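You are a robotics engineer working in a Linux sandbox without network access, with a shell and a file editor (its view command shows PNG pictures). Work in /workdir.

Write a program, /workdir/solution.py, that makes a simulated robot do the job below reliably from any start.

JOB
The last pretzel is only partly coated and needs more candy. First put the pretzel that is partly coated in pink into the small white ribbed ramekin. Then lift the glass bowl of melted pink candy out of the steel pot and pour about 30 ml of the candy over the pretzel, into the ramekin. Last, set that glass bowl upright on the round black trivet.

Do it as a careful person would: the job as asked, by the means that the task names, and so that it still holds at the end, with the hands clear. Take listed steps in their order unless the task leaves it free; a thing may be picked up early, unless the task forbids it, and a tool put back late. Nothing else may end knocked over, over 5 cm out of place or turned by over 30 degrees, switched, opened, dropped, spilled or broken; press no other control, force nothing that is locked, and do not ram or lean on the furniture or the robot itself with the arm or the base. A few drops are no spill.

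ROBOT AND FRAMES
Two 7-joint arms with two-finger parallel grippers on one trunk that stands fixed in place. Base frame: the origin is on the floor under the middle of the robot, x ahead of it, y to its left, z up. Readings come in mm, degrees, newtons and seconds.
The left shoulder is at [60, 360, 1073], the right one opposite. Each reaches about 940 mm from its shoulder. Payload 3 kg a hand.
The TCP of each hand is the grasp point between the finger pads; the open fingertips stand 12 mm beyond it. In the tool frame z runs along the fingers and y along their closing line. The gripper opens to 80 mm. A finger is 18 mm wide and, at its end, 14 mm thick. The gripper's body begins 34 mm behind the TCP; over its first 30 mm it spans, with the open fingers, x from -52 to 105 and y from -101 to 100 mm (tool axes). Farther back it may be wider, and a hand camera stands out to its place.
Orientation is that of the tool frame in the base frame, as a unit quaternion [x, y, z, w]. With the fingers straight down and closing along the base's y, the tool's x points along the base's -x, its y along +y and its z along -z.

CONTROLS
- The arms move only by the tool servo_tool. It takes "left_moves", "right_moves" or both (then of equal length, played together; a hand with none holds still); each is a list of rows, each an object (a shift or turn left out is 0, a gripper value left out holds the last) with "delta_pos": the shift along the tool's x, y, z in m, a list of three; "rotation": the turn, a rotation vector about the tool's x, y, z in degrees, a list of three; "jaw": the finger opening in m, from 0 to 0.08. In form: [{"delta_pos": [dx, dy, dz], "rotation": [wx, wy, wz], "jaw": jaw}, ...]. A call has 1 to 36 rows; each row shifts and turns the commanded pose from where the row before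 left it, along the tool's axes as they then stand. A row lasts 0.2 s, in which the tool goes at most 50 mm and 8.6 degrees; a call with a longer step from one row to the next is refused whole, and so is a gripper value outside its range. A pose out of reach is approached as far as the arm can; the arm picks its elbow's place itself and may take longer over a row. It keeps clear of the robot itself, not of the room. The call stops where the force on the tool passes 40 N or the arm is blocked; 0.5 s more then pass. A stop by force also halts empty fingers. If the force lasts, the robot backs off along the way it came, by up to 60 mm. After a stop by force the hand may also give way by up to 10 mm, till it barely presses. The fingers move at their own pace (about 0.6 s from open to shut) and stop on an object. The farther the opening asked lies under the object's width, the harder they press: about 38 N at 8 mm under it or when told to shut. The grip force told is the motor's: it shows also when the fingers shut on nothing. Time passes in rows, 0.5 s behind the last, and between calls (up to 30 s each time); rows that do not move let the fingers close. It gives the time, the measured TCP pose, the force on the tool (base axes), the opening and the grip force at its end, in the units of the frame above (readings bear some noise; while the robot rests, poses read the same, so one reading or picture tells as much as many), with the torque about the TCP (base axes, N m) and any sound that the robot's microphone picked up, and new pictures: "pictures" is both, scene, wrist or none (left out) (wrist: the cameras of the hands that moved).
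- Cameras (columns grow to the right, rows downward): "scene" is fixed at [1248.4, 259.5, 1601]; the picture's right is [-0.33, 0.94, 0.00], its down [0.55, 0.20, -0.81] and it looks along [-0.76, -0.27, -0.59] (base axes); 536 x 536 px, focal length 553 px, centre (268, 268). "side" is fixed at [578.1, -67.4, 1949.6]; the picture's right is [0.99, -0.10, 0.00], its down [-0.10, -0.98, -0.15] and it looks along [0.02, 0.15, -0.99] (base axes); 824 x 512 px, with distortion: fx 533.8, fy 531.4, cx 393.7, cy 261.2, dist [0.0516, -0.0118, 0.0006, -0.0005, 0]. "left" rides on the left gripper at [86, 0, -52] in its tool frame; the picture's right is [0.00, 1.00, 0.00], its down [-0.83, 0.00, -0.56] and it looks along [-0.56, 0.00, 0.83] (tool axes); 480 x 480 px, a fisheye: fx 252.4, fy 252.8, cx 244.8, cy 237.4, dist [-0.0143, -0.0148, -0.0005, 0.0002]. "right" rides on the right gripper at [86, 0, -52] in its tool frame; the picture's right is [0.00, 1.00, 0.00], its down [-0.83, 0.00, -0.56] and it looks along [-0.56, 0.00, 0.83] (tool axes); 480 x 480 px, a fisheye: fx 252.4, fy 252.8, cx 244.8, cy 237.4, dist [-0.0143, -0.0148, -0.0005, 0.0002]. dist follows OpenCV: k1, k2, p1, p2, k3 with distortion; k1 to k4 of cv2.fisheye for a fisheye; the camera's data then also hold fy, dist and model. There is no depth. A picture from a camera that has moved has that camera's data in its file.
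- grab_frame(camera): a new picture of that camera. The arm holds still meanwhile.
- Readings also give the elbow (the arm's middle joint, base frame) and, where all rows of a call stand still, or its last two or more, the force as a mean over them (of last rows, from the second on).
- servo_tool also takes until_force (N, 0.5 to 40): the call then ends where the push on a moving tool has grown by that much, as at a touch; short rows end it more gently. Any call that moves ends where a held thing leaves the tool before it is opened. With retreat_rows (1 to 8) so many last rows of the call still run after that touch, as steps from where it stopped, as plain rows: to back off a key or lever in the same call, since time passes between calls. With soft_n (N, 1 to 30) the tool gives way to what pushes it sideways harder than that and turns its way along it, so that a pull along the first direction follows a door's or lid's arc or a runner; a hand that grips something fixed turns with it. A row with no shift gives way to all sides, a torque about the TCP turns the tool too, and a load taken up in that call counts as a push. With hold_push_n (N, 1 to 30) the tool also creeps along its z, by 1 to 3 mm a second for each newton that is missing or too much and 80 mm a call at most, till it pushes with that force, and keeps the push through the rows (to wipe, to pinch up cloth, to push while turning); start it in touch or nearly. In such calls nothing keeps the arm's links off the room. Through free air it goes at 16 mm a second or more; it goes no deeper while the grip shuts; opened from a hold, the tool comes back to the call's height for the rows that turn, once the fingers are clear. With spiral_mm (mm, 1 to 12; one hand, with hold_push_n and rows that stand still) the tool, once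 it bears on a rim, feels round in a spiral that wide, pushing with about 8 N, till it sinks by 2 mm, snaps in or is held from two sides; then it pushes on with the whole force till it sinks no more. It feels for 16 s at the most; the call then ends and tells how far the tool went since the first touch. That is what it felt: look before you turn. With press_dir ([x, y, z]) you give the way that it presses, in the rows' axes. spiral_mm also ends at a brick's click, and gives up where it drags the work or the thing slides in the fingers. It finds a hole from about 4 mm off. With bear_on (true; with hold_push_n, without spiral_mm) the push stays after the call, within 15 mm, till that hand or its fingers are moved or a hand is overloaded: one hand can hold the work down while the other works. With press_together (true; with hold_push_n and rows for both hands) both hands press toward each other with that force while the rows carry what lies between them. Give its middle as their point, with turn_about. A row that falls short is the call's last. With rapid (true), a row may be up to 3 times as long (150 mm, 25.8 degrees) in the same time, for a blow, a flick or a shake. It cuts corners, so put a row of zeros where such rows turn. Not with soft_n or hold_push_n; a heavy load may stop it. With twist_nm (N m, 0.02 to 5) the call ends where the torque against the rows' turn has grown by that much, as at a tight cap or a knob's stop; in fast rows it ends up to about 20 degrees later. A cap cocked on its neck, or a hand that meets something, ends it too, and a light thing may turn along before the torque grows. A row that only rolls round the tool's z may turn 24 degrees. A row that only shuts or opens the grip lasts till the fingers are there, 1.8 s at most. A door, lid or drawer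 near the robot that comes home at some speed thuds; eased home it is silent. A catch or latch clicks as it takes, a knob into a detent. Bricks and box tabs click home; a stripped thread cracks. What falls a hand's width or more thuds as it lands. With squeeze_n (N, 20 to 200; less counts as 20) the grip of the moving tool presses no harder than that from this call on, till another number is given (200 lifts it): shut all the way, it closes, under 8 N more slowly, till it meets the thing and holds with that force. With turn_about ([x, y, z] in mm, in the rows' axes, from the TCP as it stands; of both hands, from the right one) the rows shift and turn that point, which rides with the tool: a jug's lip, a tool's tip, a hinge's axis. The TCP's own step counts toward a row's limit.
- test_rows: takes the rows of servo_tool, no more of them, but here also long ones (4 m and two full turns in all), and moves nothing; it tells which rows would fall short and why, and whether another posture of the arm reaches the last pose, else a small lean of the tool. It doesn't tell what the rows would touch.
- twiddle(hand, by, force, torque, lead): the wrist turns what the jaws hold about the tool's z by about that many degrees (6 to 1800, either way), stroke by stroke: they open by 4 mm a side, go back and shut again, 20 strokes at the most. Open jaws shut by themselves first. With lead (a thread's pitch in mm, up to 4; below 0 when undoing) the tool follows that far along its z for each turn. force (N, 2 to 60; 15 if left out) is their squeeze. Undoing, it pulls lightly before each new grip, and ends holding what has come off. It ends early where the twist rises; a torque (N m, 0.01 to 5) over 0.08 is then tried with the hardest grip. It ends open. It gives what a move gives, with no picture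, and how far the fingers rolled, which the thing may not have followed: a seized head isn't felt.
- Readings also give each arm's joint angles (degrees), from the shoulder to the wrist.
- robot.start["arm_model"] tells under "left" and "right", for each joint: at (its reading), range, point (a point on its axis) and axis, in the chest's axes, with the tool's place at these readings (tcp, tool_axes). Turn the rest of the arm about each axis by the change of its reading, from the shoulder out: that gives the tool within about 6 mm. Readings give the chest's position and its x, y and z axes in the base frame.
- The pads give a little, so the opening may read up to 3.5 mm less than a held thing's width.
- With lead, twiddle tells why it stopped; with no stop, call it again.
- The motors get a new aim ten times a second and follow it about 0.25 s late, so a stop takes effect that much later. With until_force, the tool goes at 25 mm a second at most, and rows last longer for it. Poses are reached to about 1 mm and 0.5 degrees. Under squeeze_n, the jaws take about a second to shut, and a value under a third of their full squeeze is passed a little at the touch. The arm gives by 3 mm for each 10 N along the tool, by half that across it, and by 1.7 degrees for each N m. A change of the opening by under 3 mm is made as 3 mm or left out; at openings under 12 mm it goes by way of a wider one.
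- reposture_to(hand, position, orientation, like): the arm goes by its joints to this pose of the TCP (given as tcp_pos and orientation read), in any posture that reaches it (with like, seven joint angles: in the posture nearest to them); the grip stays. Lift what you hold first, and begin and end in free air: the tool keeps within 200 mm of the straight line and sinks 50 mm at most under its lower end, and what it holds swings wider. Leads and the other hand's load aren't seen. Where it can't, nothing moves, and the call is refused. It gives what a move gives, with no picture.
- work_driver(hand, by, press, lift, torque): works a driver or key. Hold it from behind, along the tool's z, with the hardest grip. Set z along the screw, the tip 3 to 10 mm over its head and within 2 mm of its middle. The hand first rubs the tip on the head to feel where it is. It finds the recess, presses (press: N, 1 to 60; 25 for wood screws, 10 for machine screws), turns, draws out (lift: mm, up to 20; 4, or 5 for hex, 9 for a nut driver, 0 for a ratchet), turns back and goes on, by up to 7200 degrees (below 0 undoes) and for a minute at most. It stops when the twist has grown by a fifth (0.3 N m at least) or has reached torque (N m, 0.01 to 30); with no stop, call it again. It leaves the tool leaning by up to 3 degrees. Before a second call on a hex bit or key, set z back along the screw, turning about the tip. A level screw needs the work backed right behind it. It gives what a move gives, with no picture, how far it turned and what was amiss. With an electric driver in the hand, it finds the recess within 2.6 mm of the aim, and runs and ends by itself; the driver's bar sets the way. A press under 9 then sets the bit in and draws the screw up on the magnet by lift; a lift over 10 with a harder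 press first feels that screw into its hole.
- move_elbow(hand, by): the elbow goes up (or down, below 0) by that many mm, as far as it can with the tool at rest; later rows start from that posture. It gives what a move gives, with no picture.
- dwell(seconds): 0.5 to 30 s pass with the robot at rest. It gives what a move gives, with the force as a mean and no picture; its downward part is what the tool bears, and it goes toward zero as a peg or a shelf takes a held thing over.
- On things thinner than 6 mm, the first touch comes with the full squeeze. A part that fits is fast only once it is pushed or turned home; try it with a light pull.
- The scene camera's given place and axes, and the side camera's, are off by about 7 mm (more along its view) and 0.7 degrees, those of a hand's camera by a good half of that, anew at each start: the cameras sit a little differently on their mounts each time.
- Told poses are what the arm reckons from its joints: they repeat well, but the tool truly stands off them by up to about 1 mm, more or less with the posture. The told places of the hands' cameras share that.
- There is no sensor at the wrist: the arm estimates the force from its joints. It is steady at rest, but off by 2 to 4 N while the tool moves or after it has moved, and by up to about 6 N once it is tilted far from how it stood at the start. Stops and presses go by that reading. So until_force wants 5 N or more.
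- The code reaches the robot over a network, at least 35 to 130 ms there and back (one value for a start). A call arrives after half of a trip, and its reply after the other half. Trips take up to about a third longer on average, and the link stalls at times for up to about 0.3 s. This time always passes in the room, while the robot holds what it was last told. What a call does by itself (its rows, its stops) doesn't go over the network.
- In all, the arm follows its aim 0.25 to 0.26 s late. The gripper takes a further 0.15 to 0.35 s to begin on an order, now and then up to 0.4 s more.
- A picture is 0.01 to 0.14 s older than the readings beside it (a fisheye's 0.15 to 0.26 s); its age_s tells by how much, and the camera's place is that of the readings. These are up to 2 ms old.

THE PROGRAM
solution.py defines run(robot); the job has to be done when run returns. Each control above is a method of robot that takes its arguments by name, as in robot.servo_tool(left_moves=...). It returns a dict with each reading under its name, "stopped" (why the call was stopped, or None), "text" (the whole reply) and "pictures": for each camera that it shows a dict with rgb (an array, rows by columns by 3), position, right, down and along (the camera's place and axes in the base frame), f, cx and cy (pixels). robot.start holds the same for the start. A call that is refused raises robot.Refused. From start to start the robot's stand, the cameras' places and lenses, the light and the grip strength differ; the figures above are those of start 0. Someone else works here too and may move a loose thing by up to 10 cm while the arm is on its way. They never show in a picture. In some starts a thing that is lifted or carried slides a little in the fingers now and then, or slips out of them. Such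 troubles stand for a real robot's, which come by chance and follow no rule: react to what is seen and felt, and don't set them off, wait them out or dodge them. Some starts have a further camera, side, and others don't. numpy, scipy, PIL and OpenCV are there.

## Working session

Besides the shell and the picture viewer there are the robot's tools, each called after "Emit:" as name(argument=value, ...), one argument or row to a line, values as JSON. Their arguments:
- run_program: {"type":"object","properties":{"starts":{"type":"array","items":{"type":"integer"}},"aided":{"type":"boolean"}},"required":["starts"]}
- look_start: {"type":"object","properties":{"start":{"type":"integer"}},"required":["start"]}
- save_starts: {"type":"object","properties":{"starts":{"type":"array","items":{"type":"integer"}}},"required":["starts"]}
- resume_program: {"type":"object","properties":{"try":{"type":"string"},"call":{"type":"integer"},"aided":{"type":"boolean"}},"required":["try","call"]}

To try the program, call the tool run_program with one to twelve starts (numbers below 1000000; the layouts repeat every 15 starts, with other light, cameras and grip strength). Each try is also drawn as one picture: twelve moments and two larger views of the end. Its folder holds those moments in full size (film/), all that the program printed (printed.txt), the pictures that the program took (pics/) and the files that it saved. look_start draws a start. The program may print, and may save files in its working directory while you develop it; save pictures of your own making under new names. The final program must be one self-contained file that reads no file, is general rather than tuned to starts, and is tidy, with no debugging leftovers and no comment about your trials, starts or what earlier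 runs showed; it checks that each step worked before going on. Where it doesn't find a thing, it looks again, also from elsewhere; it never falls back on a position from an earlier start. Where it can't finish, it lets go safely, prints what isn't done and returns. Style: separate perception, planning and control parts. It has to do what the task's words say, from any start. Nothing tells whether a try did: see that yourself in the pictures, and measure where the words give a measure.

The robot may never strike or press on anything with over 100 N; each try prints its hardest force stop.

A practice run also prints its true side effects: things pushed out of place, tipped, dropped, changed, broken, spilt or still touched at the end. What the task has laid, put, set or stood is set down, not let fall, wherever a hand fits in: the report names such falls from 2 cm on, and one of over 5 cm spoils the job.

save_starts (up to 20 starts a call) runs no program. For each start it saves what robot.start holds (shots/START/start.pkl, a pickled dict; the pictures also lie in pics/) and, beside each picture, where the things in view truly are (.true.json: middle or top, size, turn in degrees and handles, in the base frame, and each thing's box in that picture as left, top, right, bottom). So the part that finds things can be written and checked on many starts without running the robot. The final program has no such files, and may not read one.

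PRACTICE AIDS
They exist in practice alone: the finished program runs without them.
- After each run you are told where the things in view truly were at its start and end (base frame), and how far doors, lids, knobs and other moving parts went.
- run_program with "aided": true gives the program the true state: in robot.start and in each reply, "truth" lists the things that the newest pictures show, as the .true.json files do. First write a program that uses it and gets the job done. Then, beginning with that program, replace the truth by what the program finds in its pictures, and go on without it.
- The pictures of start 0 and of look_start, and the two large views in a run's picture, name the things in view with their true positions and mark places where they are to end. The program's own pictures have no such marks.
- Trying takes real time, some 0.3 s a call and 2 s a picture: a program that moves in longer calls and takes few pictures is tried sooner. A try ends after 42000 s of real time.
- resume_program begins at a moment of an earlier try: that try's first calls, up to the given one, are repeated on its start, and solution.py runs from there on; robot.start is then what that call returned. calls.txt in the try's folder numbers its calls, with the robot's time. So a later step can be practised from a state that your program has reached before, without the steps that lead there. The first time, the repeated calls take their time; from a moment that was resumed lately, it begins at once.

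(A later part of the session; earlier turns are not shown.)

Emit:
run_program(
  starts=[102,104,110,201,202,203,204,205,206,207,208,209],
  aided=true,
)

```text
start 102: the program ran to its end; ended at 314 s after 281 calls; force stops 0; side effects: ramekin was pushed out of place; picture: runs/049_start102/film.png
truly, at the start (base frame, mm): pink dipped pretzel middle [610.0, -209.0, 937.0], turned -90.0 degrees; ramekin middle [700.0, -60.0, 938.0], turned -90.0 degrees; glass dipping bowl middle [640.0, 277.0, 1038.0], turned -90.0 degrees; trivet middle [610.0, -210.0, 924.0], turned -90.0 degrees; steamer insert middle [649.0, 280.0, 1025.0], turned -79.0 degrees; parchment box lid middle [833.0, -237.0, 956.0], turned to -0.0 degrees (shut 0.0, open 150.0); steel pot middle [648.0, 280.0, 988.0], turned -80.0 degrees; parchment paper box middle [833.0, -237.0, 935.0], turned -143.0 degrees; dial middle [870.0, -430.0, 963.0], turned to 0.0 degrees (shut 0.0, open 355.0); small glass bowl middle [618.0, 105.0, 934.0], turned -90.0 degrees; kitchen timer middle [870.0, -430.0, 932.0], turned -105.0 degrees; kitchen scale middle [635.0, -565.0, 924.0], turned -90.0 degrees; ribbed spoon middle [631.0, 20.0, 923.0], turned -6.0 degrees; kitchen towel middle [689.0, 395.0, 917.0], its own corners [[523.0, 566.0, 917.0], [569.0, 198.0, 917.0], [853.0, 224.0, 917.0], [815.0, 588.0, 917.0]], 100% lying open; parchment sheet middle [691.0, 26.0, 917.0], its own corners [[539.0, 300.0, 915.0], [546.0, -271.0, 926.0], [838.0, -188.0, 951.0], [844.0, 300.0, 915.0]], 99% lying open; lid middle [850.0, -575.0, 974.0], turned -87.0 degrees
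truly, at the end (base frame, mm): pink dipped pretzel middle [737.0, -251.0, 950.0], turned -85.0 degrees; ramekin middle [729.0, -245.0, 952.0], turned -73.0 degrees; glass dipping bowl middle [610.0, -214.0, 970.0], turned -26.0 degrees; trivet middle [610.0, -210.0, 924.0], turned -90.0 degrees; parchment box lid middle [839.0, -245.0, 956.0], turned to -0.0 degrees (shut 0.0, open 150.0); parchment paper box middle [839.0, -245.0, 935.0], turned -139.0 degrees; steamer insert middle [649.0, 280.0, 1025.0], turned -79.0 degrees; steel pot middle [648.0, 279.0, 988.0], turned -80.0 degrees; dial middle [870.0, -430.0, 963.0], turned to 0.0 degrees (shut 0.0, open 355.0); kitchen timer middle [870.0, -430.0, 932.0], turned -105.0 degrees; ribbed spoon middle [631.0, 20.0, 923.0], turned -6.0 degrees; parchment sheet middle [691.0, 27.0, 918.0], its own corners [[539.0, 300.0, 915.0], [549.0, -272.0, 925.0], [809.0, -139.0, 956.0], [844.0, 300.0, 915.0]], 96% lying open; kitchen towel middle [689.0, 395.0, 917.0], its own corners [[523.0, 566.0, 917.0], [569.0, 198.0, 917.0], [853.0, 224.0, 917.0], [815.0, 588.0, 917.0]], 100% lying open; kitchen scale middle [635.0, -565.0, 924.0], turned -90.0 degrees; lid middle [850.0, -575.0, 974.0], turned -87.0 degrees; small glass bowl middle [618.0, 105.0, 934.0], turned -90.0 degrees
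truly, parts that move: parchment box lid turns from 0 (shut) to 150 (open) degrees: -0 at the start, -0 to -0 on the way, -0 at the end; dial turns from 0 (shut) to 355 (open) degrees: 0 at the start, 0 to 0 on the way, 0 at the end; kitchen scale tare button slides from 0 (shut) to 2 (open) mm: -0 at the start, -0 to -0 on the way, -0 at the end
Done, with about 30 ml of candy poured.
Traceback (most recent call last):
  File "solution.py", line 1415, in run
    if DEV.get('weigh'): WEIGH(j)
                         ~~~~~^^^
  File "solution.py", line 1385, in WEIGH
    R.move(Pose(h + [0, 0, 111], Q), step=25); R.move(Pose(h + [0, 0, 30], Q), step=25); R.feel_toward(Pose(h - [0, 0, 3], Q), force=8, step=4); R.open(22); R.move(Pose(h + [0, 0, 90], Q))
    ~~~~~~^^^^^^^^^^^^^^^^^^^^^^^^^^^^^^^^^^^
  File "solution.py", line 840, in move
    self.follow(path(self.side, self.pose, goal, step, spin), width=width)
    ~~~~~~~~~~~^^^^^^^^^^^^^^^^^^^^^^^^^^^^^^^^^^^^^^^^^^^^^^^^^^^^^^^^^^^
  File "solution.py", line 836, in follow
    raise Mishap(f"the {self.side} arm was stopped: {stopped}")
<run_path>.Mishap: the right arm was stopped: stopped in row 12 (right hand): the held thing left the tool; the commanded pose is now the measured one

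start 104: the program ran to its end; ended at 330 s after 306 calls; force stops 0; side effects: ramekin was pushed out of place; picture: runs/049_start104/film.png
truly, at the start (base frame, mm): pink dipped pretzel middle [610.0, -209.0, 937.0], turned -90.0 degrees; ramekin middle [700.0, -60.0, 938.0], turned -90.0 degrees; glass dipping bowl middle [640.0, 277.0, 1038.0], turned -90.0 degrees; trivet middle [610.0, -210.0, 924.0], turned -90.0 degrees; parchment box lid middle [833.0, -237.0, 956.0], turned to -0.0 degrees (shut 0.0, open 150.0); steamer insert middle [649.0, 280.0, 1025.0], turned -79.0 degrees; parchment paper box middle [833.0, -237.0, 935.0], turned -143.0 degrees; small glass bowl middle [618.0, 105.0, 934.0], turned -90.0 degrees; dial middle [870.0, -430.0, 963.0], turned to 0.0 degrees (shut 0.0, open 355.0); steel pot middle [648.0, 280.0, 988.0], turned -80.0 degrees; ribbed spoon middle [631.0, 20.0, 923.0], turned -6.0 degrees; kitchen timer middle [870.0, -430.0, 932.0], turned -105.0 degrees; kitchen scale middle [635.0, -565.0, 924.0], turned -90.0 degrees; parchment sheet middle [691.0, 26.0, 917.0], its own corners [[539.0, 300.0, 915.0], [546.0, -271.0, 926.0], [840.0, -192.0, 946.0], [844.0, 300.0, 915.0]], 99% lying open
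truly, at the end (base frame, mm): pink dipped pretzel middle [650.0, -567.0, 945.0], turned -90.0 degrees; ramekin middle [650.0, -563.0, 956.0], turned -93.0 degrees; glass dipping bowl middle [610.0, -216.0, 970.0], turned -30.0 degrees; trivet middle [610.0, -210.0, 924.0], turned -90.0 degrees; kitchen scale middle [635.0, -565.0, 924.0], turned -90.0 degrees; kitchen scale tare button middle [549.0, -620.0, 934.0], slid to -0.0 (shut 0.0, open 2.0); steamer insert middle [649.0, 280.0, 1025.0], turned -80.0 degrees; lid middle [850.0, -575.0, 974.0], turned -87.0 degrees; treat box middle [850.0, -575.0, 945.0], turned -87.0 degrees; steel pot middle [648.0, 279.0, 988.0], turned -80.0 degrees; dial middle [870.0, -430.0, 963.0], turned to 0.0 degrees (shut 0.0, open 355.0); kitchen timer middle [870.0, -430.0, 932.0], turned -105.0 degrees; kitchen towel middle [689.0, 395.0, 917.0], its own corners [[523.0, 566.0, 917.0], [569.0, 198.0, 917.0], [853.0, 224.0, 917.0], [815.0, 588.0, 917.0]], 100% lying open; small glass bowl middle [618.0, 105.0, 934.0], turned -90.0 degrees; parchment box lid middle [833.0, -237.0, 956.0], turned to -0.0 degrees (shut 0.0, open 150.0); parchment paper box middle [833.0, -237.0, 935.0], turned -143.0 degrees
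truly, parts that move: parchment box lid turns from 0 (shut) to 150 (open) degrees: -0 at the start, -0 to -0 on the way, -0 at the end; dial turns from 0 (shut) to 355 (open) degrees: 0 at the start, 0 to 0 on the way, 0 at the end; fourth island drawer slides from 0 (shut) to 420 (open) mm: 0 at the start, 0 to 0 on the way, 0 at the end; kitchen scale tare button slides from 0 (shut) to 2 (open) mm: -0 at the start, -0 to -0 on the way, -0 at the end
Done, with about 30 ml of candy poured.

start 110: the program ran to its end; ended at 302 s after 211 calls; force stops 0; side effects: ramekin was pushed out of place; picture: runs/049_start110/film.png
truly, at the start (base frame, mm): pink dipped pretzel middle [610.0, -209.0, 937.0], turned -90.0 degrees; ramekin middle [700.0, -60.0, 938.0], turned -90.0 degrees; glass dipping bowl middle [640.0, 277.0, 1038.0], turned -90.0 degrees; trivet middle [610.0, -210.0, 924.0], turned -90.0 degrees; steamer insert middle [649.0, 280.0, 1025.0], turned -79.0 degrees; steel pot middle [648.0, 280.0, 988.0], turned -80.0 degrees; small glass bowl middle [618.0, 105.0, 934.0], turned -90.0 degrees; ribbed spoon middle [631.0, 20.0, 923.0], turned -6.0 degrees; parchment box lid middle [833.0, -237.0, 956.0], turned to -0.0 degrees (shut 0.0, open 150.0); parchment sheet middle [691.0, 26.0, 917.0], its own corners [[539.0, 300.0, 915.0], [546.0, -271.0, 926.0], [838.0, -188.0, 952.0], [844.0, 300.0, 915.0]], 99% lying open; kitchen towel middle [689.0, 395.0, 917.0], its own corners [[523.0, 566.0, 917.0], [569.0, 198.0, 917.0], [853.0, 224.0, 917.0], [815.0, 588.0, 917.0]], 100% lying open; parchment paper box middle [833.0, -237.0, 935.0], turned -143.0 degrees
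truly, at the end (base frame, mm): pink dipped pretzel middle [643.0, -558.0, 971.0], turned -135.0 degrees; ramekin middle [650.0, -563.0, 956.0], turned -91.0 degrees; glass dipping bowl middle [612.0, -216.0, 970.0], turned -28.0 degrees; trivet middle [610.0, -210.0, 924.0], turned -90.0 degrees; kitchen scale middle [635.0, -565.0, 924.0], turned -90.0 degrees; kitchen scale tare button middle [549.0, -620.0, 934.0], slid to -0.0 (shut 0.0, open 2.0); steamer insert middle [649.0, 280.0, 1025.0], turned -79.0 degrees; lid middle [850.0, -575.0, 974.0], turned -87.0 degrees; treat box middle [850.0, -575.0, 945.0], turned -87.0 degrees; steel pot middle [648.0, 279.0, 988.0], turned -79.0 degrees; dial middle [870.0, -430.0, 963.0], turned to 0.0 degrees (shut 0.0, open 355.0); kitchen timer middle [870.0, -430.0, 932.0], turned -105.0 degrees; kitchen towel middle [689.0, 395.0, 917.0], its own corners [[523.0, 566.0, 917.0], [569.0, 198.0, 917.0], [853.0, 224.0, 917.0], [815.0, 588.0, 917.0]], 100% lying open; small glass bowl middle [618.0, 105.0, 934.0], turned -90.0 degrees; parchment box lid middle [833.0, -237.0, 956.0], turned to -0.0 degrees (shut 0.0, open 150.0); parchment paper box middle [833.0, -237.0, 935.0], turned -143.0 degrees
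truly, parts that move: parchment box lid turns from 0 (shut) to 150 (open) degrees: -0 at the start, -0 to -0 on the way, -0 at the end; dial turns from 0 (shut) to 355 (open) degrees: 0 at the start, 0 to 0 on the way, 0 at the end; fourth island drawer slides from 0 (shut) to 420 (open) mm: 0 at the start, 0 to 0 on the way, 0 at the end; kitchen scale tare button slides from 0 (shut) to 2 (open) mm: -0 at the start, -0 to -0 on the way, -0 at the end
Done, with about 31 ml of candy poured.

start 201: the program ran to its end; ended at 192 s after 89 calls; force stops 1, the hardest at 48 N; side effects: ramekin was pushed out of place; candy bowl is still touched; picture: runs/049_start201/film.png
truly, at the start (base frame, mm): pink dipped pretzel middle [660.0, -209.0, 937.0], turned -90.0 degrees; ramekin middle [750.0, -60.0, 938.0], turned -90.0 degrees; glass dipping bowl middle [690.0, 277.0, 1038.0], turned -90.0 degrees; trivet middle [660.0, -210.0, 924.0], turned -90.0 degrees; steamer insert middle [699.0, 280.0, 1025.0], turned -80.0 degrees; steel pot middle [699.0, 279.0, 988.0], turned -80.0 degrees; small glass bowl middle [668.0, 105.0, 934.0], turned -90.0 degrees; ribbed spoon middle [681.0, 20.0, 923.0], turned -6.0 degrees; parchment sheet middle [741.0, 26.0, 918.0], its own corners [[589.0, 300.0, 915.0], [596.0, -272.0, 926.0], [887.0, -187.0, 955.0], [894.0, 300.0, 915.0]], 99% lying open; kitchen towel middle [739.0, 395.0, 917.0], its own corners [[573.0, 566.0, 917.0], [619.0, 198.0, 917.0], [903.0, 224.0, 917.0], [865.0, 588.0, 917.0]], 100% lying open; kitchen scale middle [685.0, -565.0, 924.0], turned -90.0 degrees
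truly, at the end (base frame, mm): pink dipped pretzel middle [748.0, -122.0, 928.0], turned -94.0 degrees; ramekin middle [750.0, -117.0, 938.0], turned -95.0 degrees; glass dipping bowl middle [698.0, -10.0, 963.0], turned -5.0 degrees; trivet middle [659.0, -212.0, 924.0], turned -90.0 degrees; parchment sheet middle [741.0, 26.0, 917.0], its own corners [[589.0, 300.0, 915.0], [596.0, -272.0, 926.0], [888.0, -188.0, 952.0], [894.0, 300.0, 915.0]], 99% lying open; ribbed spoon middle [682.0, 27.0, 924.0], turned -6.0 degrees; parchment box lid middle [883.0, -237.0, 956.0], turned to -0.0 degrees (shut 0.0, open 150.0); parchment paper box middle [883.0, -237.0, 935.0], turned -143.0 degrees; small glass bowl middle [663.0, 126.0, 934.0], turned -77.0 degrees; spoon rest middle [970.0, 0.0, 929.0], turned 0.0 degrees; candy-coated spoon middle [968.0, -8.0, 934.0], turned 1.0 degrees; steamer insert middle [699.0, 280.0, 1025.0], turned -80.0 degrees; steel pot middle [698.0, 279.0, 988.0], turned -80.0 degrees; kitchen towel middle [739.0, 395.0, 917.0], its own corners [[573.0, 566.0, 917.0], [619.0, 198.0, 917.0], [903.0, 224.0, 917.0], [865.0, 588.0, 917.0]], 100% lying open; dial middle [920.0, -430.0, 963.0], turned to 0.0 degrees (shut 0.0, open 355.0); kitchen timer middle [920.0, -430.0, 932.0], turned -105.0 degrees
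truly, parts that move: parchment box lid turns from 0 (shut) to 150 (open) degrees: -0 at the start, -0 to -0 on the way, -0 at the end; dial turns from 0 (shut) to 355 (open) degrees: 0 at the start, 0 to 0 on the way, 0 at the end
Lining up the pour again: the ramekin has moved.
Stopped, because the left arm was stopped: stopped in row 6 (left hand): the held thing left the tool; the commanded pose is now the measured one. Not done: pouring the candy; setting the bowl on the trivet.
 call last):
  File "solution.py", line 1415, in run
    if DEV.get('weigh'): WEIGH(j)
                         ~~~~~^^^
  File "solution.py", line 1382, in WEIGH
    R.rise_to(1130); R.travel(Pose(g + [0, 0, 160], Q)); R.move(Pose(g + [0, 0, 30], Q)); R.move(Pose(g, Q), step=8)
                                                                                          ~~~~~~^^^^^^^^^^^^^^^^^^^^
  File "solution.py", line 840, in move
    self.follow(path(self.side, self.pose, goal, step, spin), width=width)
    ~~~~~~~~~~~^^^^^^^^^^^^^^^^^^^^^^^^^^^^^^^^^^^^^^^^^^^^^^^^^^^^^^^^^^^
  File "solution.py", line 836, in follow
    raise Mishap(f"the {self.side} arm was stopped: {stopped}")
<run_path>.Mishap: the right arm was stopped: stopped in row 4 (right hand): the force on the tool passed its limit at 48 N (the readings are from after the stop); the commanded pose is now the measured one

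start 202: the program ran to its end; ended at 290 s after 222 calls; force stops 0; side effects: ramekin was pushed out of place; picture: runs/049_start202/film.png
truly, at the start (base frame, mm): pink dipped pretzel middle [560.0, -209.0, 937.0], turned -90.0 degrees; ramekin middle [650.0, -60.0, 938.0], turned -90.0 degrees; glass dipping bowl middle [590.0, 277.0, 1038.0], turned -90.0 degrees; trivet middle [560.0, -210.0, 924.0], turned -90.0 degrees; steamer insert middle [599.0, 280.0, 1025.0], turned -79.0 degrees; small glass bowl middle [568.0, 105.0, 934.0], turned -90.0 degrees; steel pot middle [598.0, 280.0, 988.0], turned -80.0 degrees; ribbed spoon middle [581.0, 20.0, 923.0], turned -6.0 degrees; parchment sheet middle [641.0, 26.0, 917.0], its own corners [[489.0, 300.0, 915.0], [496.0, -271.0, 926.0], [789.0, -189.0, 951.0], [794.0, 300.0, 915.0]], 99% lying open; parchment box lid middle [783.0, -237.0, 956.0], turned to -0.0 degrees (shut 0.0, open 150.0); kitchen towel middle [639.0, 395.0, 917.0], its own corners [[473.0, 566.0, 917.0], [519.0, 198.0, 917.0], [803.0, 224.0, 917.0], [765.0, 588.0, 917.0]], 100% lying open
truly, at the end (base frame, mm): pink dipped pretzel middle [599.0, -570.0, 945.0], turned -90.0 degrees; ramekin middle [599.0, -564.0, 956.0], turned -93.0 degrees; glass dipping bowl middle [561.0, -214.0, 970.0], turned -28.0 degrees; trivet middle [560.0, -210.0, 924.0], turned -90.0 degrees; kitchen scale middle [585.0, -565.0, 924.0], turned -90.0 degrees; kitchen scale tare button middle [499.0, -620.0, 934.0], slid to -0.0 (shut 0.0, open 2.0); steamer insert middle [599.0, 280.0, 1025.0], turned -79.0 degrees; steel pot middle [598.0, 279.0, 988.0], turned -79.0 degrees; lid middle [800.0, -575.0, 974.0], turned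 -87.0 degrees; treat box middle [800.0, -575.0, 945.0], turned -87.0 degrees; dial middle [820.0, -430.0, 963.0], turned to 0.0 degrees (shut 0.0, open 355.0); kitchen towel middle [639.0, 395.0, 917.0], its own corners [[473.0, 566.0, 917.0], [519.0, 198.0, 917.0], [803.0, 224.0, 917.0], [765.0, 588.0, 917.0]], 100% lying open; kitchen timer middle [820.0, -430.0, 932.0], turned -105.0 degrees; small glass bowl middle [568.0, 105.0, 934.0], turned -90.0 degrees; parchment box lid middle [783.0, -237.0, 956.0], turned to -0.0 degrees (shut 0.0, open 150.0); parchment paper box middle [783.0, -237.0, 935.0], turned -143.0 degrees
truly, parts that move: parchment box lid turns from 0 (shut) to 150 (open) degrees: -0 at the start, -0 to -0 on the way, -0 at the end; dial turns from 0 (shut) to 355 (open) degrees: 0 at the start, 0 to 0 on the way, 0 at the end; fourth island drawer slides from 0 (shut) to 420 (open) mm: 0 at the start, 0 to 0 on the way, 0 at the end; kitchen scale tare button slides from 0 (shut) to 2 (open) mm: -0 at the start, -0 to -0 on the way, -0 at the end
Done, with about 30 ml of candy poured.

start 203: the program ran to its end; ended at 339 s after 285 calls; force stops 0; side effects: ramekin was pushed out of place; picture: runs/049_start203/film.png
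truly, at the start (base frame, mm): pink dipped pretzel middle [610.0, -209.0, 937.0], turned -90.0 degrees; ramekin middle [700.0, -60.0, 938.0], turned -90.0 degrees; glass dipping bowl middle [640.0, 277.0, 1038.0], turned -90.0 degrees; trivet middle [610.0, -210.0, 924.0], turned -90.0 degrees; steamer insert middle [649.0, 280.0, 1025.0], turned -80.0 degrees; steel pot middle [649.0, 279.0, 988.0], turned -80.0 degrees; small glass bowl middle [618.0, 105.0, 934.0], turned -90.0 degrees; ribbed spoon middle [631.0, 20.0, 923.0], turned -6.0 degrees; parchment sheet middle [691.0, 26.0, 917.0], its own corners [[539.0, 300.0, 915.0], [546.0, -272.0, 926.0], [839.0, -190.0, 949.0], [844.0, 300.0, 915.0]], 99% lying open; kitchen towel middle [689.0, 395.0, 917.0], its own corners [[523.0, 566.0, 917.0], [569.0, 198.0, 917.0], [853.0, 224.0, 917.0], [815.0, 588.0, 917.0]], 100% lying open
truly, at the end (base frame, mm): pink dipped pretzel middle [651.0, -569.0, 945.0], turned -88.0 degrees; ramekin middle [650.0, -564.0, 956.0], turned -86.0 degrees; glass dipping bowl middle [609.0, -215.0, 970.0], turned -30.0 degrees; trivet middle [610.0, -210.0, 924.0], turned -90.0 degrees; kitchen scale middle [635.0, -565.0, 924.0], turned -90.0 degrees; kitchen scale tare button middle [549.0, -620.0, 934.0], slid to -0.0 (shut 0.0, open 2.0); steamer insert middle [649.0, 280.0, 1025.0], turned -80.0 degrees; lid middle [850.0, -575.0, 974.0], turned -87.0 degrees; treat box middle [850.0, -575.0, 945.0], turned -87.0 degrees; steel pot middle [648.0, 279.0, 988.0], turned -80.0 degrees; dial middle [870.0, -430.0, 963.0], turned to 0.0 degrees (shut 0.0, open 355.0); kitchen timer middle [870.0, -430.0, 932.0], turned -105.0 degrees; kitchen towel middle [689.0, 395.0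, 917.0], its own corners [[523.0, 566.0, 917.0], [569.0, 198.0, 917.0], [853.0, 224.0, 917.0], [815.0, 588.0, 917.0]], 100% lying open; small glass bowl middle [618.0, 105.0, 934.0], turned -90.0 degrees; parchment box lid middle [833.0, -237.0, 956.0], turned to -0.0 degrees (shut 0.0, open 150.0); parchment paper box middle [833.0, -237.0, 935.0], turned -143.0 degrees
truly, parts that move: parchment box lid turns from 0 (shut) to 150 (open) degrees: -0 at the start, -0 to -0 on the way, -0 at the end; dial turns from 0 (shut) to 355 (open) degrees: 0 at the start, 0 to 0 on the way, 0 at the end; fourth island drawer slides from 0 (shut) to 420 (open) mm: 0 at the start, 0 to 0 on the way, 0 at the end; kitchen scale tare button slides from 0 (shut) to 2 (open) mm: -0 at the start, -0 to -0 on the way, -0 at the end
Done, with about 30 ml of candy poured.

start 204: the program ran to its end; ended at 311 s after 248 calls; force stops 0; side effects: ramekin was pushed out of place; picture: runs/049_start204/film.png
truly, at the start (base frame, mm): pink dipped pretzel middle [660.0, -209.0, 937.0], turned -90.0 degrees; ramekin middle [750.0, -60.0, 938.0], turned -90.0 degrees; glass dipping bowl middle [690.0, 277.0, 1038.0], turned -90.0 degrees; trivet middle [660.0, -210.0, 924.0], turned -90.0 degrees; steamer insert middle [699.0, 280.0, 1025.0], turned -80.0 degrees; small glass bowl middle [668.0, 105.0, 934.0], turned -90.0 degrees; steel pot middle [699.0, 279.0, 988.0], turned -80.0 degrees; ribbed spoon middle [681.0, 20.0, 923.0], turned -6.0 degrees; parchment sheet middle [741.0, 26.0, 918.0], its own corners [[589.0, 300.0, 915.0], [596.0, -272.0, 926.0], [890.0, -191.0, 948.0], [894.0, 300.0, 915.0]], 99% lying open; parchment box lid middle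 [883.0, -237.0, 956.0], turned to -0.0 degrees (shut 0.0, open 150.0); kitchen scale middle [685.0, -565.0, 924.0], turned -90.0 degrees; parchment paper box middle [883.0, -237.0, 935.0], turned -143.0 degrees
truly, at the end (base frame, mm): pink dipped pretzel middle [701.0, -566.0, 945.0], turned -89.0 degrees; ramekin middle [701.0, -562.0, 956.0], turned -92.0 degrees; glass dipping bowl middle [662.0, -215.0, 970.0], turned -24.0 degrees; trivet middle [660.0, -210.0, 924.0], turned -90.0 degrees; kitchen scale middle [685.0, -565.0, 924.0], turned -90.0 degrees; kitchen scale tare button middle [599.0, -620.0, 934.0], slid to -0.0 (shut 0.0, open 2.0); lid middle [900.0, -575.0, 974.0], turned -87.0 degrees; treat box middle [900.0, -575.0, 945.0], turned -87.0 degrees; steamer insert middle [699.0, 280.0, 1025.0], turned -79.0 degrees; dial middle [920.0, -430.0, 963.0], turned to 0.0 degrees (shut 0.0, open 355.0); steel pot middle [698.0, 279.0, 988.0], turned -80.0 degrees; fourth island drawer middle [783.0, -422.0, 778.0], slid to 0.0 (shut 0.0, open 420.0); kitchen timer middle [920.0, -430.0, 932.0], turned -105.0 degrees; kitchen towel middle [739.0, 395.0, 917.0], its own corners [[573.0, 566.0, 917.0], [619.0, 198.0, 917.0], [903.0, 224.0, 917.0], [865.0, 588.0, 917.0]], 100% lying open; small glass bowl middle [668.0, 105.0, 934.0], turned -90.0 degrees; parchment box lid middle [883.0, -237.0, 956.0], turned to -0.0 degrees (shut 0.0, open 150.0)
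truly, parts that move: parchment box lid turns from 0 (shut) to 150 (open) degrees: -0 at the start, -0 to -0 on the way, -0 at the end; dial turns from 0 (shut) to 355 (open) degrees: 0 at the start, 0 to 0 on the way, 0 at the end; fourth island drawer slides from 0 (shut) to 420 (open) mm: 0 at the start, 0 to 0 on the way, 0 at the end; kitchen scale tare button slides from 0 (shut) to 2 (open) mm: -0 at the start, -0 to -0 on the way, -0 at the end
Done, with about 29 ml of candy poured.

start 205: the program ran to its end; ended at 307 s after 234 calls; force stops 0; side effects: ramekin was pushed out of place; picture: runs/049_start205/film.png
truly, at the start (base frame, mm): pink dipped pretzel middle [560.0, -209.0, 937.0], turned -90.0 degrees; ramekin middle [650.0, -60.0, 938.0], turned -90.0 degrees; glass dipping bowl middle [590.0, 277.0, 1038.0], turned -90.0 degrees; trivet middle [560.0, -210.0, 924.0], turned -90.0 degrees; steamer insert middle [599.0, 280.0, 1025.0], turned -79.0 degrees; steel pot middle [598.0, 280.0, 988.0], turned -80.0 degrees; small glass bowl middle [568.0, 105.0, 934.0], turned -90.0 degrees; ribbed spoon middle [581.0, 20.0, 923.0], turned -6.0 degrees; parchment sheet middle [641.0, 26.0, 917.0], its own corners [[489.0, 300.0, 915.0], [496.0, -271.0, 926.0], [789.0, -189.0, 950.0], [794.0, 300.0, 915.0]], 99% lying open; kitchen towel middle [639.0, 395.0, 917.0], its own corners [[473.0, 566.0, 917.0], [519.0, 198.0, 917.0], [803.0, 224.0, 917.0], [765.0, 588.0, 917.0]], 100% lying open; parchment box lid middle [783.0, -237.0, 956.0], turned to -0.0 degrees (shut 0.0, open 150.0); kitchen scale middle [585.0, -565.0, 924.0], turned -90.0 degrees
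truly, at the end (base frame, mm): pink dipped pretzel middle [599.0, -569.0, 945.0], turned -89.0 degrees; ramekin middle [599.0, -564.0, 956.0], turned -89.0 degrees; glass dipping bowl middle [560.0, -213.0, 970.0], turned -29.0 degrees; trivet middle [560.0, -210.0, 924.0], turned -90.0 degrees; kitchen scale middle [585.0, -565.0, 924.0], turned -90.0 degrees; kitchen scale tare button middle [499.0, -620.0, 934.0], slid to -0.0 (shut 0.0, open 2.0); steamer insert middle [599.0, 280.0, 1025.0], turned -80.0 degrees; lid middle [800.0, -575.0, 974.0], turned -87.0 degrees; steel pot middle [598.0, 279.0, 988.0], turned -80.0 degrees; treat box middle [800.0, -575.0, 945.0], turned -87.0 degrees; dial middle [820.0, -430.0, 963.0], turned to 0.0 degrees (shut 0.0, open 355.0); kitchen towel middle [639.0, 395.0, 917.0], its own corners [[473.0, 566.0, 917.0], [519.0, 198.0, 917.0], [803.0, 224.0, 917.0], [765.0, 588.0, 917.0]], 100% lying open; kitchen timer middle [820.0, -430.0, 932.0], turned -105.0 degrees; small glass bowl middle [568.0, 105.0, 934.0], turned -90.0 degrees; parchment box lid middle [783.0, -237.0, 956.0], turned to -0.0 degrees (shut 0.0, open 150.0); parchment paper box middle [783.0, -237.0, 935.0], turned -143.0 degrees
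truly, parts that move: parchment box lid turns from 0 (shut) to 150 (open) degrees: -0 at the start, -0 to -0 on the way, -0 at the end; dial turns from 0 (shut) to 355 (open) degrees: 0 at the start, 0 to 0 on the way, 0 at the end; kitchen scale tare button slides from 0 (shut) to 2 (open) mm: -0 at the start, -0 to -0 on the way, -0 at the end
Done, with about 30 ml of candy poured.

start 206: the program ran to its end; ended at 293 s after 202 calls; force stops 0; side effects: ramekin was pushed out of place; picture: runs/049_start206/film.png
truly, at the start (base frame, mm): pink dipped pretzel middle [610.0, -209.0, 937.0], turned -90.0 degrees; ramekin middle [700.0, -60.0, 938.0], turned -90.0 degrees; glass dipping bowl middle [640.0, 277.0, 1038.0], turned -90.0 degrees; trivet middle [610.0, -210.0, 924.0], turned -90.0 degrees; steamer insert middle [649.0, 280.0, 1025.0], turned -80.0 degrees; steel pot middle [649.0, 279.0, 988.0], turned -80.0 degrees; small glass bowl middle [618.0, 105.0, 934.0], turned -90.0 degrees; kitchen towel middle [689.0, 395.0, 917.0], its own corners [[523.0, 566.0, 917.0], [569.0, 198.0, 917.0], [853.0, 224.0, 917.0], [815.0, 588.0, 917.0]], 100% lying open; ribbed spoon middle [631.0, 20.0, 923.0], turned -6.0 degrees; parchment box lid middle [833.0, -237.0, 956.0], turned to -0.0 degrees (shut 0.0, open 150.0); parchment sheet middle [691.0, 26.0, 917.0], its own corners [[539.0, 300.0, 915.0], [546.0, -272.0, 926.0], [839.0, -190.0, 948.0], [844.0, 300.0, 915.0]], 99% lying open; kitchen scale middle [635.0, -565.0, 924.0], turned -90.0 degrees; parchment paper box middle [833.0, -237.0, 935.0], turned -143.0 degrees; dial middle [870.0, -430.0, 963.0], turned to 0.0 degrees (shut 0.0, open 355.0); kitchen scale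 tare button middle [549.0, -620.0, 934.0], slid to -0.0 (shut 0.0, open 2.0); kitchen timer middle [870.0, -430.0, 932.0], turned -105.0 degrees
truly, at the end (base frame, mm): pink dipped pretzel middle [650.0, -568.0, 945.0], turned -90.0 degrees; ramekin middle [650.0, -563.0, 956.0], turned -92.0 degrees; glass dipping bowl middle [612.0, -214.0, 970.0], turned -27.0 degrees; trivet middle [610.0, -210.0, 924.0], turned -90.0 degrees; kitchen scale middle [635.0, -565.0, 924.0], turned -90.0 degrees; kitchen scale tare button middle [549.0, -620.0, 934.0], slid to -0.0 (shut 0.0, open 2.0); steamer insert middle [649.0, 280.0, 1025.0], turned -79.0 degrees; lid middle [850.0, -575.0, 974.0], turned -87.0 degrees; treat box middle [850.0, -575.0, 945.0], turned -87.0 degrees; steel pot middle [648.0, 279.0, 988.0], turned -79.0 degrees; dial middle [870.0, -430.0, 963.0], turned to 0.0 degrees (shut 0.0, open 355.0); kitchen timer middle [870.0, -430.0, 932.0], turned -105.0 degrees; kitchen towel middle [689.0, 395.0, 917.0], its own corners [[523.0, 566.0, 917.0], [569.0, 198.0, 917.0], [853.0, 224.0, 917.0], [815.0, 588.0, 917.0]], 100% lying open; small glass bowl middle [618.0, 105.0, 934.0], turned -90.0 degrees; parchment box lid middle [833.0, -237.0, 956.0], turned to -0.0 degrees (shut 0.0, open 150.0); parchment paper box middle [833.0, -237.0, 935.0], turned -143.0 degrees
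truly, parts that move: parchment box lid turns from 0 (shut) to 150 (open) degrees: -0 at the start, -0 to -0 on the way, -0 at the end; dial turns from 0 (shut) to 355 (open) degrees: 0 at the start, 0 to 0 on the way, 0 at the end; kitchen scale tare button slides from 0 (shut) to 2 (open) mm: -0 at the start, -0 to -0 on the way, -0 at the end; fourth island drawer slides from 0 (shut) to 420 (open) mm: 0 at the start, 0 to 0 on the way, 0 at the end
Done, with about 30 ml of candy poured.

start 207: the program ran to its end; ended at 325 s after 296 calls; force stops 0; side effects: ramekin was pushed out of place; picture: runs/049_start207/film.png
truly, at the start (base frame, mm): pink dipped pretzel middle [610.0, -209.0, 937.0], turned -90.0 degrees; ramekin middle [700.0, -60.0, 938.0], turned -90.0 degrees; glass dipping bowl middle [640.0, 277.0, 1038.0], turned -90.0 degrees; trivet middle [610.0, -210.0, 924.0], turned -90.0 degrees; steamer insert middle [649.0, 280.0, 1025.0], turned -79.0 degrees; steel pot middle [648.0, 280.0, 988.0], turned -80.0 degrees; small glass bowl middle [618.0, 105.0, 934.0], turned -90.0 degrees; ribbed spoon middle [631.0, 20.0, 923.0], turned -6.0 degrees
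truly, at the end (base frame, mm): pink dipped pretzel middle [650.0, -569.0, 945.0], turned -84.0 degrees; ramekin middle [650.0, -563.0, 956.0], turned -85.0 degrees; glass dipping bowl middle [609.0, -214.0, 970.0], turned -21.0 degrees; trivet middle [610.0, -210.0, 924.0], turned -90.0 degrees; kitchen scale middle [635.0, -565.0, 924.0], turned -90.0 degrees; kitchen scale tare button middle [549.0, -620.0, 934.0], slid to -0.0 (shut 0.0, open 2.0); steamer insert middle [649.0, 280.0, 1025.0], turned -80.0 degrees; lid middle [850.0, -575.0, 974.0], turned -87.0 degrees; treat box middle [850.0, -575.0, 945.0], turned -87.0 degrees; steel pot middle [648.0, 279.0, 988.0], turned -80.0 degrees; dial middle [870.0, -430.0, 963.0], turned to 0.0 degrees (shut 0.0, open 355.0); fourth island drawer middle [733.0, -422.0, 778.0], slid to 0.0 (shut 0.0, open 420.0); kitchen timer middle [870.0, -430.0, 932.0], turned -105.0 degrees; kitchen towel middle [689.0, 395.0, 917.0], its own corners [[523.0, 566.0, 917.0], [569.0, 198.0, 917.0], [853.0, 224.0, 917.0], [815.0, 588.0, 917.0]], 100% lying open; small glass bowl middle [618.0, 105.0, 934.0], turned -90.0 degrees; parchment box lid middle [833.0, -237.0, 956.0], turned to -0.0 degrees (shut 0.0, open 150.0)
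truly, parts that move: parchment box lid turns from 0 (shut) to 150 (open) degrees: -0 at the start, -0 to -0 on the way, -0 at the end; dial turns from 0 (shut) to 355 (open) degrees: 0 at the start, 0 to 0 on the way, 0 at the end; fourth island drawer slides from 0 (shut) to 420 (open) mm: 0 at the start, 0 to 0 on the way, 0 at the end; third island drawer slides from 0 (shut) to 420 (open) mm: 0 at the start, 0 to 0 on the way, 0 at the end; kitchen scale tare button slides from 0 (shut) to 2 (open) mm: -0 at the start, -0 to -0 on the way, -0 at the end
Done, with about 30 ml of candy poured.

start 208: the program ran to its end; ended at 305 s after 240 calls; force stops 0; side effects: ramekin was pushed out of place; picture: runs/049_start208/film.png
truly, at the start (base frame, mm): pink dipped pretzel middle [610.0, -209.0, 937.0], turned -90.0 degrees; ramekin middle [700.0, -60.0, 938.0], turned -90.0 degrees; glass dipping bowl middle [640.0, 277.0, 1038.0], turned -90.0 degrees; trivet middle [610.0, -210.0, 924.0], turned -90.0 degrees; parchment box lid middle [833.0, -237.0, 956.0], turned to -0.0 degrees (shut 0.0, open 150.0); steamer insert middle [649.0, 280.0, 1025.0], turned -79.0 degrees; parchment paper box middle [833.0, -237.0, 935.0], turned -143.0 degrees; small glass bowl middle [618.0, 105.0, 934.0], turned -90.0 degrees; steel pot middle [648.0, 280.0, 988.0], turned -80.0 degrees; ribbed spoon middle [631.0, 20.0, 923.0], turned -6.0 degrees; dial middle [870.0, -430.0, 963.0], turned to 0.0 degrees (shut 0.0, open 355.0); parchment sheet middle [691.0, 26.0, 917.0], its own corners [[539.0, 300.0, 915.0], [546.0, -271.0, 926.0], [840.0, -192.0, 946.0], [844.0, 300.0, 915.0]], 99% lying open; kitchen timer middle [870.0, -430.0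, 932.0], turned -105.0 degrees; kitchen scale middle [635.0, -565.0, 924.0], turned -90.0 degrees
truly, at the end (base frame, mm): pink dipped pretzel middle [650.0, -570.0, 945.0], turned -89.0 degrees; ramekin middle [650.0, -563.0, 956.0], turned -91.0 degrees; glass dipping bowl middle [614.0, -214.0, 970.0], turned -24.0 degrees; trivet middle [610.0, -210.0, 924.0], turned -90.0 degrees; kitchen scale middle [635.0, -565.0, 924.0], turned -90.0 degrees; kitchen scale tare button middle [549.0, -620.0, 934.0], slid to -0.0 (shut 0.0, open 2.0); steamer insert middle [649.0, 280.0, 1025.0], turned -80.0 degrees; lid middle [850.0, -575.0, 974.0], turned -87.0 degrees; treat box middle [850.0, -575.0, 945.0], turned -87.0 degrees; steel pot middle [648.0, 279.0, 988.0], turned -80.0 degrees; dial middle [870.0, -430.0, 963.0], turned to 0.0 degrees (shut 0.0, open 355.0); kitchen timer middle [870.0, -430.0, 932.0], turned -105.0 degrees; kitchen towel middle [689.0, 395.0, 917.0], its own corners [[523.0, 566.0, 917.0], [569.0, 198.0, 917.0], [853.0, 224.0, 917.0], [815.0, 588.0, 917.0]], 100% lying open; small glass bowl middle [618.0, 104.0, 934.0], turned -90.0 degrees; parchment box lid middle [833.0, -237.0, 956.0], turned to -0.0 degrees (shut 0.0, open 150.0); parchment paper box middle [833.0, -237.0, 935.0], turned -143.0 degrees
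truly, parts that move: parchment box lid turns from 0 (shut) to 150 (open) degrees: -0 at the start, -0 to -0 on the way, -0 at the end; dial turns from 0 (shut) to 355 (open) degrees: 0 at the start, 0 to 0 on the way, 0 at the end; fourth island drawer slides from 0 (shut) to 420 (open) mm: 0 at the start, 0 to 0 on the way, 0 at the end; kitchen scale tare button slides from 0 (shut) to 2 (open) mm: -0 at the start, -0 to -0 on the way, -0 at the end
Done, with about 30 ml of candy poured.

start 209: the program ran to its end; ended at 317 s after 249 calls; force stops 0; side effects: ramekin was pushed out of place; picture: runs/049_start209/film.png
truly, at the start (base frame, mm): pink dipped pretzel middle [610.0, -209.0, 937.0], turned -90.0 degrees; ramekin middle [700.0, -60.0, 938.0], turned -90.0 degrees; glass dipping bowl middle [640.0, 277.0, 1038.0], turned -90.0 degrees; trivet middle [610.0, -210.0, 924.0], turned -90.0 degrees; steamer insert middle [649.0, 280.0, 1025.0], turned -80.0 degrees; steel pot middle [649.0, 279.0, 988.0], turned -80.0 degrees; small glass bowl middle [618.0, 105.0, 934.0], turned -90.0 degrees; ribbed spoon middle [631.0, 20.0, 923.0], turned -6.0 degrees; kitchen towel middle [689.0, 395.0, 917.0], its own corners [[523.0, 566.0, 917.0], [569.0, 198.0, 917.0], [853.0, 224.0, 917.0], [815.0, 588.0, 917.0]], 100% lying open; parchment sheet middle [691.0, 26.0, 917.0], its own corners [[539.0, 300.0, 915.0], [546.0, -272.0, 926.0], [839.0, -190.0, 948.0], [844.0, 300.0, 915.0]], 99% lying open; parchment box lid middle [833.0, -237.0, 956.0], turned to -0.0 degrees (shut 0.0, open 150.0)
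truly, at the end (base frame, mm): pink dipped pretzel middle [651.0, -569.0, 945.0], turned -89.0 degrees; ramekin middle [651.0, -562.0, 956.0], turned -91.0 degrees; glass dipping bowl middle [610.0, -216.0, 970.0], turned -27.0 degrees; trivet middle [610.0, -210.0, 924.0], turned -90.0 degrees; kitchen scale middle [635.0, -565.0, 924.0], turned -90.0 degrees; kitchen scale tare button middle [549.0, -620.0, 934.0], slid to -0.0 (shut 0.0, open 2.0); steamer insert middle [649.0, 280.0, 1025.0], turned -80.0 degrees; lid middle [850.0, -575.0, 974.0], turned -87.0 degrees; treat box middle [850.0, -575.0, 945.0], turned -87.0 degrees; steel pot middle [648.0, 279.0, 988.0], turned -80.0 degrees; dial middle [870.0, -430.0, 963.0], turned to 0.0 degrees (shut 0.0, open 355.0); kitchen timer middle [870.0, -430.0, 932.0], turned -105.0 degrees; kitchen towel middle [689.0, 395.0, 917.0], its own corners [[523.0, 566.0, 917.0], [569.0, 198.0, 917.0], [853.0, 224.0, 917.0], [815.0, 588.0, 917.0]], 100% lying open; small glass bowl middle [618.0, 105.0, 934.0], turned -90.0 degrees; parchment box lid middle [833.0, -237.0, 956.0], turned to -0.0 degrees (shut 0.0, open 150.0); parchment paper box middle [833.0, -237.0, 935.0], turned -143.0 degrees
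truly, parts that move: parchment box lid turns from 0 (shut) to 150 (open) degrees: -0 at the start, -0 to -0 on the way, -0 at the end; dial turns from 0 (shut) to 355 (open) degrees: 0 at the start, 0 to 0 on the way, 0 at the end; fourth island drawer slides from 0 (shut) to 420 (open) mm: 0 at the start, 0 to 0 on the way, 0 at the end; kitchen scale tare button slides from 0 (shut) to 2 (open) mm: -0 at the start, -0 to -0 on the way, -0 at the end
Done, with about 30 ml of candy poured.
```

```bash
cd /workdir && cp final_v2.py solution.py && sed -n '/find_bowl\|hover_over/,$p' runs/049_start201/log.txt | cut -c1-215 | head -64
```

```text
54 find_bowl/glance PIC left pink  [750.0, -66.0, 928.0] y-89.0 t0 ramek [750.0, -60.0, 938.0] y-90.0 t0 glass [690.0, 277.0, 1038.0] y-90.0 t0 trive [660.0, -210.0, 924.0] y-90.0 t0
55 hover_over_rim/move l 8 t117.5 [713.2, 339.9, 1127.7] yaw -200.2 [0.2, -0.1] F [-1.9, -0.5, 1.7] gap 31.9 0.0 spare 76 
56 hover_over_rim/look l 2 t118.5 [713.1, 340.0, 1127.4] yaw -200.1 [0.2, 0.2] F [-1.8, -0.6, 1.2] gap 31.9 0.1 spare 77 
56 hover_over_rim/look PIC left pink  [750.0, -66.0, 928.0] y-89.0 t0 ramek [750.0, -60.0, 938.0] y-90.0 t0 glass [690.0, 277.0, 1038.0] y-90.0 t0 trive [660.0, -210.0, 924.0] y-90.0 t0
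57 grip_bowl/move l 4 t120.0 [715.1, 342.2, 1098.3] yaw -200.1 [0.2, 0.2] F [-1.8, 1.4, 1.4] gap 31.9 0.0 spare 87 
58 grip_bowl/feel_toward l 9 t122.5 [715.1, 342.2, 1064.3] yaw -199.7 [0.0, -0.2] F [-0.5, -1.6, 0.7] gap 31.9 0.0 spare 98 
59 grip_bowl/move l 2 t123.5 [714.2, 339.5, 1065.0] yaw -200.1 [-0.1, -0.2] F [0.1, 0.8, 0.1] gap 12.3 0.9 spare 99 
60 grip_bowl/feel_toward l 7 t125.5 [714.0, 339.0, 1051.3] yaw -199.7 [-0.3, 0.3] F [-0.5, 0.6, 1.0] gap 12.0 0.0 spare 106 
61 grip_bowl/shut l 1 t126.5 [713.7, 339.0, 1051.5] yaw -199.8 [0.4, 0.4] F [-1.1, 0.3, 0.3] gap 6.8 23.2 spare 105 
62 lift_bowl/move l 6 t128.6 [715.2, 339.5, 1059.3] yaw -199.9 [4.5, 0.1] F [-0.3, 0.8, -7.9] gap 6.1 23.0 spare 95 
63 lift_bowl/move l 9 t131.1 [713.9, 339.2, 1139.5] yaw -200.0 [6.4, 0.5] F [-1.4, -0.8, -4.5] gap 10.5 22.7 spare 66 
64 check_hold/look l 2 t132.1 [713.7, 339.8, 1141.0] yaw -200.0 [6.3, 0.4] F [-0.7, 2.4, -5.5] gap 11.4 22.9 spare 65 
64 check_hold/look PIC left pink  [750.0, -66.0, 928.0] y-89.0 t0 ramek [750.0, -60.0, 938.0] y-90.0 t0 glass [694.0, 284.0, 1096.0] y-87.0 t16 trive [660.0, -210.0, 924.0] y-90.0 t0
65 lift_bowl/move l 9 t134.6 [715.1, 345.8, 1153.9] yaw -201.1 [25.3, 0.9] F [2.3, -0.4, -5.3] gap 11.2 23.5 spare 37 
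66 travel/move r 11 t137.5 [779.5, -157.9, 1055.9] yaw -73.0 [0.2, 56.5] F [-0.6, 0.9, 1.8] gap 0.0 18.1 spare 8 
67 take_up_watch/move r 4 t138.9 [779.3, -157.8, 1003.6] yaw -73.5 [0.2, 56.4] F [-1.6, -0.3, 3.0] gap 0.0 18.5 spare 15 
68 take_up_watch/look r 2 t140.0 [779.3, -157.8, 1003.9] yaw -73.5 [0.2, 56.4] F [-1.3, -0.4, 2.8] gap 0.0 17.6 spare 15 
68 take_up_watch/look PIC right pink  [750.0, -66.0, 928.0] y-89.0 t0 ramek [750.0, -60.0, 938.0] y-90.0 t0 glass [691.0, 280.0, 1131.0] y-89.0 t3 trive [660.0, -210.0, 924.0] y-90.0 t0
69 pour_candy/move l 24 t145.8 [678.6, 14.4, 1154.9] yaw -94.6 [25.1, 0.7] F [-1.0, 1.0, -6.4] gap 15.0 23.1 spare 102 
70 pour_candy/move l 7 t147.8 [680.6, 17.5, 1056.9] yaw -97.8 [24.7, 16.1] F [-1.6, 1.3, -3.5] gap 12.4 22.9 spare 113 
71 check_hold/look l 2 t148.8 [681.0, 17.2, 1057.7] yaw -97.7 [24.6, 16.2] F [-1.4, 1.6, -3.9] gap 12.3 23.4 spare 112 
71 check_hold/look PIC left pink  [740.0, -115.0, 928.0] y-97.0 t0 ramek [742.0, -109.0, 938.0] y-98.0 t0 glass [738.0, -10.0, 997.0] y4.0 t23 trive [659.0, -212.0, 924.0] y-90.0 t0
72 pour_candy/glance PIC right pink  [740.0, -115.0, 928.0] y-97.0 t0 ramek [742.0, -109.0, 938.0] y-98.0 t0 glass [738.0, -10.0, 997.0] y4.0 t23 trive [659.0, -212.0, 924.0] y-90.0 t0
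PRINT Lining up the pour again: the ramekin has moved.
73 rise_to/move l 8 t150.7 [681.5, 17.5, 1113.2] yaw -98.2 [24.2, 15.9] F [-1.9, -1.1, 0.2] gap 0.0 17.9 spare 96 stopped in row 6 (left hand): the held thing left the tool; the commanded pose is now the measured on
PRINT Stopped, because the left arm was stopped: stopped in row 6 (left hand): the held thing left the tool; the commanded pose is now the measured one. Not done: pouring the candy; setting the bowl on the trivet.
74 let_go/open l 3 t152.3 [681.5, 17.5, 1113.1] yaw -98.2 [24.2, 15.9] F [-1.3, -0.4, -0.4] gap 21.0 0.1 spare 96 
75 rise_to/move l 4 t153.8 [681.4, 17.2, 1152.8] yaw -98.2 [24.2, 15.9] F [-2.4, -0.4, -0.5] gap 21.0 0.1 spare 82 
76 clear_hands/move l 11 t156.6 [479.1, 360.1, 1183.4] yaw -98.1 [0.2, -0.2] F [-0.3, 1.8, 0.3] gap 21.0 0.0 spare 242 
77 rise_to/move r 7 t158.6 [778.1, -158.0, 1152.9] yaw -73.6 [0.1, 56.3] F [-1.4, -0.6, 0.6] gap 0.0 18.2 spare -9 
78 clear_hands/move r 11 t161.4 [481.2, -360.2, 1182.6] yaw -73.2 [-0.1, 0.2] F [-1.6, -0.4, 0.5] gap 0.0 18.1 spare 240 
JOB 916.8847108420609 [-2.61132025 -0.69036878 -1.90451515  0.02263531 -0.07472328  0.12296359] [ 1.3001857  -0.68352764 -1.64475942 -0.00249756  0.09751954  0.03656297] 21.361557910583542 [ 691.23251583  275.947284
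79 WEIGH/open r 3 t163.1 [481.1, -360.0, 1182.7] yaw -73.2 [-0.1, 0.2] F [-1.8, -0.3, 0.6] gap 22.1 0.1 spare 240 
80 travel/move r 2 t164.1 [479.6, -359.7, 1182.7] yaw -73.2 [0.3, 0.1] F [-1.8, -0.5, -0.2] gap 22.1 0.1 spare 243 
81 travel/move r 34 t171.6 [480.4, -359.9, 1182.7] yaw 179.8 [0.3, -0.3] F [-0.5, 0.0, 0.0] gap 22.1 0.0 spare 240 
82 travel/move r 11 t174.4 [694.2, -60.0, 1079.1] yaw 180.2 [0.0, 24.2] F [-0.6, -0.1, -0.7] gap 22.1 0.1 spare 132 
83 WEIGH/look r 2 t175.4 [694.2, -60.1, 1079.1] yaw 180.2 [-0.1, 24.2] F [-0.7, 0.0, -0.7] gap 22.1 0.1 spare 133 
83 WEIGH/look PIC right pink  [746.0, -119.0, 928.0] y-93.0 t0 ramek [748.0, -114.0, 938.0] y-94.0 t0 glass [693.0, -10.0, 964.0] y-2.0 t12 trive [659.0, -212.0, 924.0] y-90.0 t0
84 rise_to/move r 4 t176.9 [693.8, -60.1, 1129.9] yaw 180.2 [-0.1, 24.2] F [-1.4, 0.6, -0.9] gap 22.1 0.0 spare 116 
85 travel/move r 11 t179.8 [478.0, -359.0, 1181.2] yaw 179.9 [-0.0, 0.5] F [-0.9, -0.1, 0.4] gap 22.1 0.0 spare 245 
86 travel/move r 25 t185.4 [480.5, -360.6, 1183.5] yaw -0.1 [0.2, 0.2] F [-0.9, 0.5, -0.7] gap 22.1 0.1 spare 239 
87 travel/move r 11 t189.0 [746.2, -71.4, 1113.3] yaw 0.3 [0.0, 0.0] F [-0.9, 0.1, 0.0] gap 22.1 0.0 spare -1 
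88 WEIGH/move r 5 t190.6 [750.3, -74.5, 997.9] yaw -0.3 [0.6, -1.3] F [2.4, -1.5, 23.6] gap 21.6 0.1 spare 33 
89 WEIGH/move r 8 t192.0 [755.1, -75.7, 999.6] yaw -0.7 [1.6, -2.5] F [-0.4, 0.8, 7.6] gap 22.3 0.9 spare 35 stopped in row 4 (right hand): the force on the tool passed its limit at 48 N (the readings are from after
```

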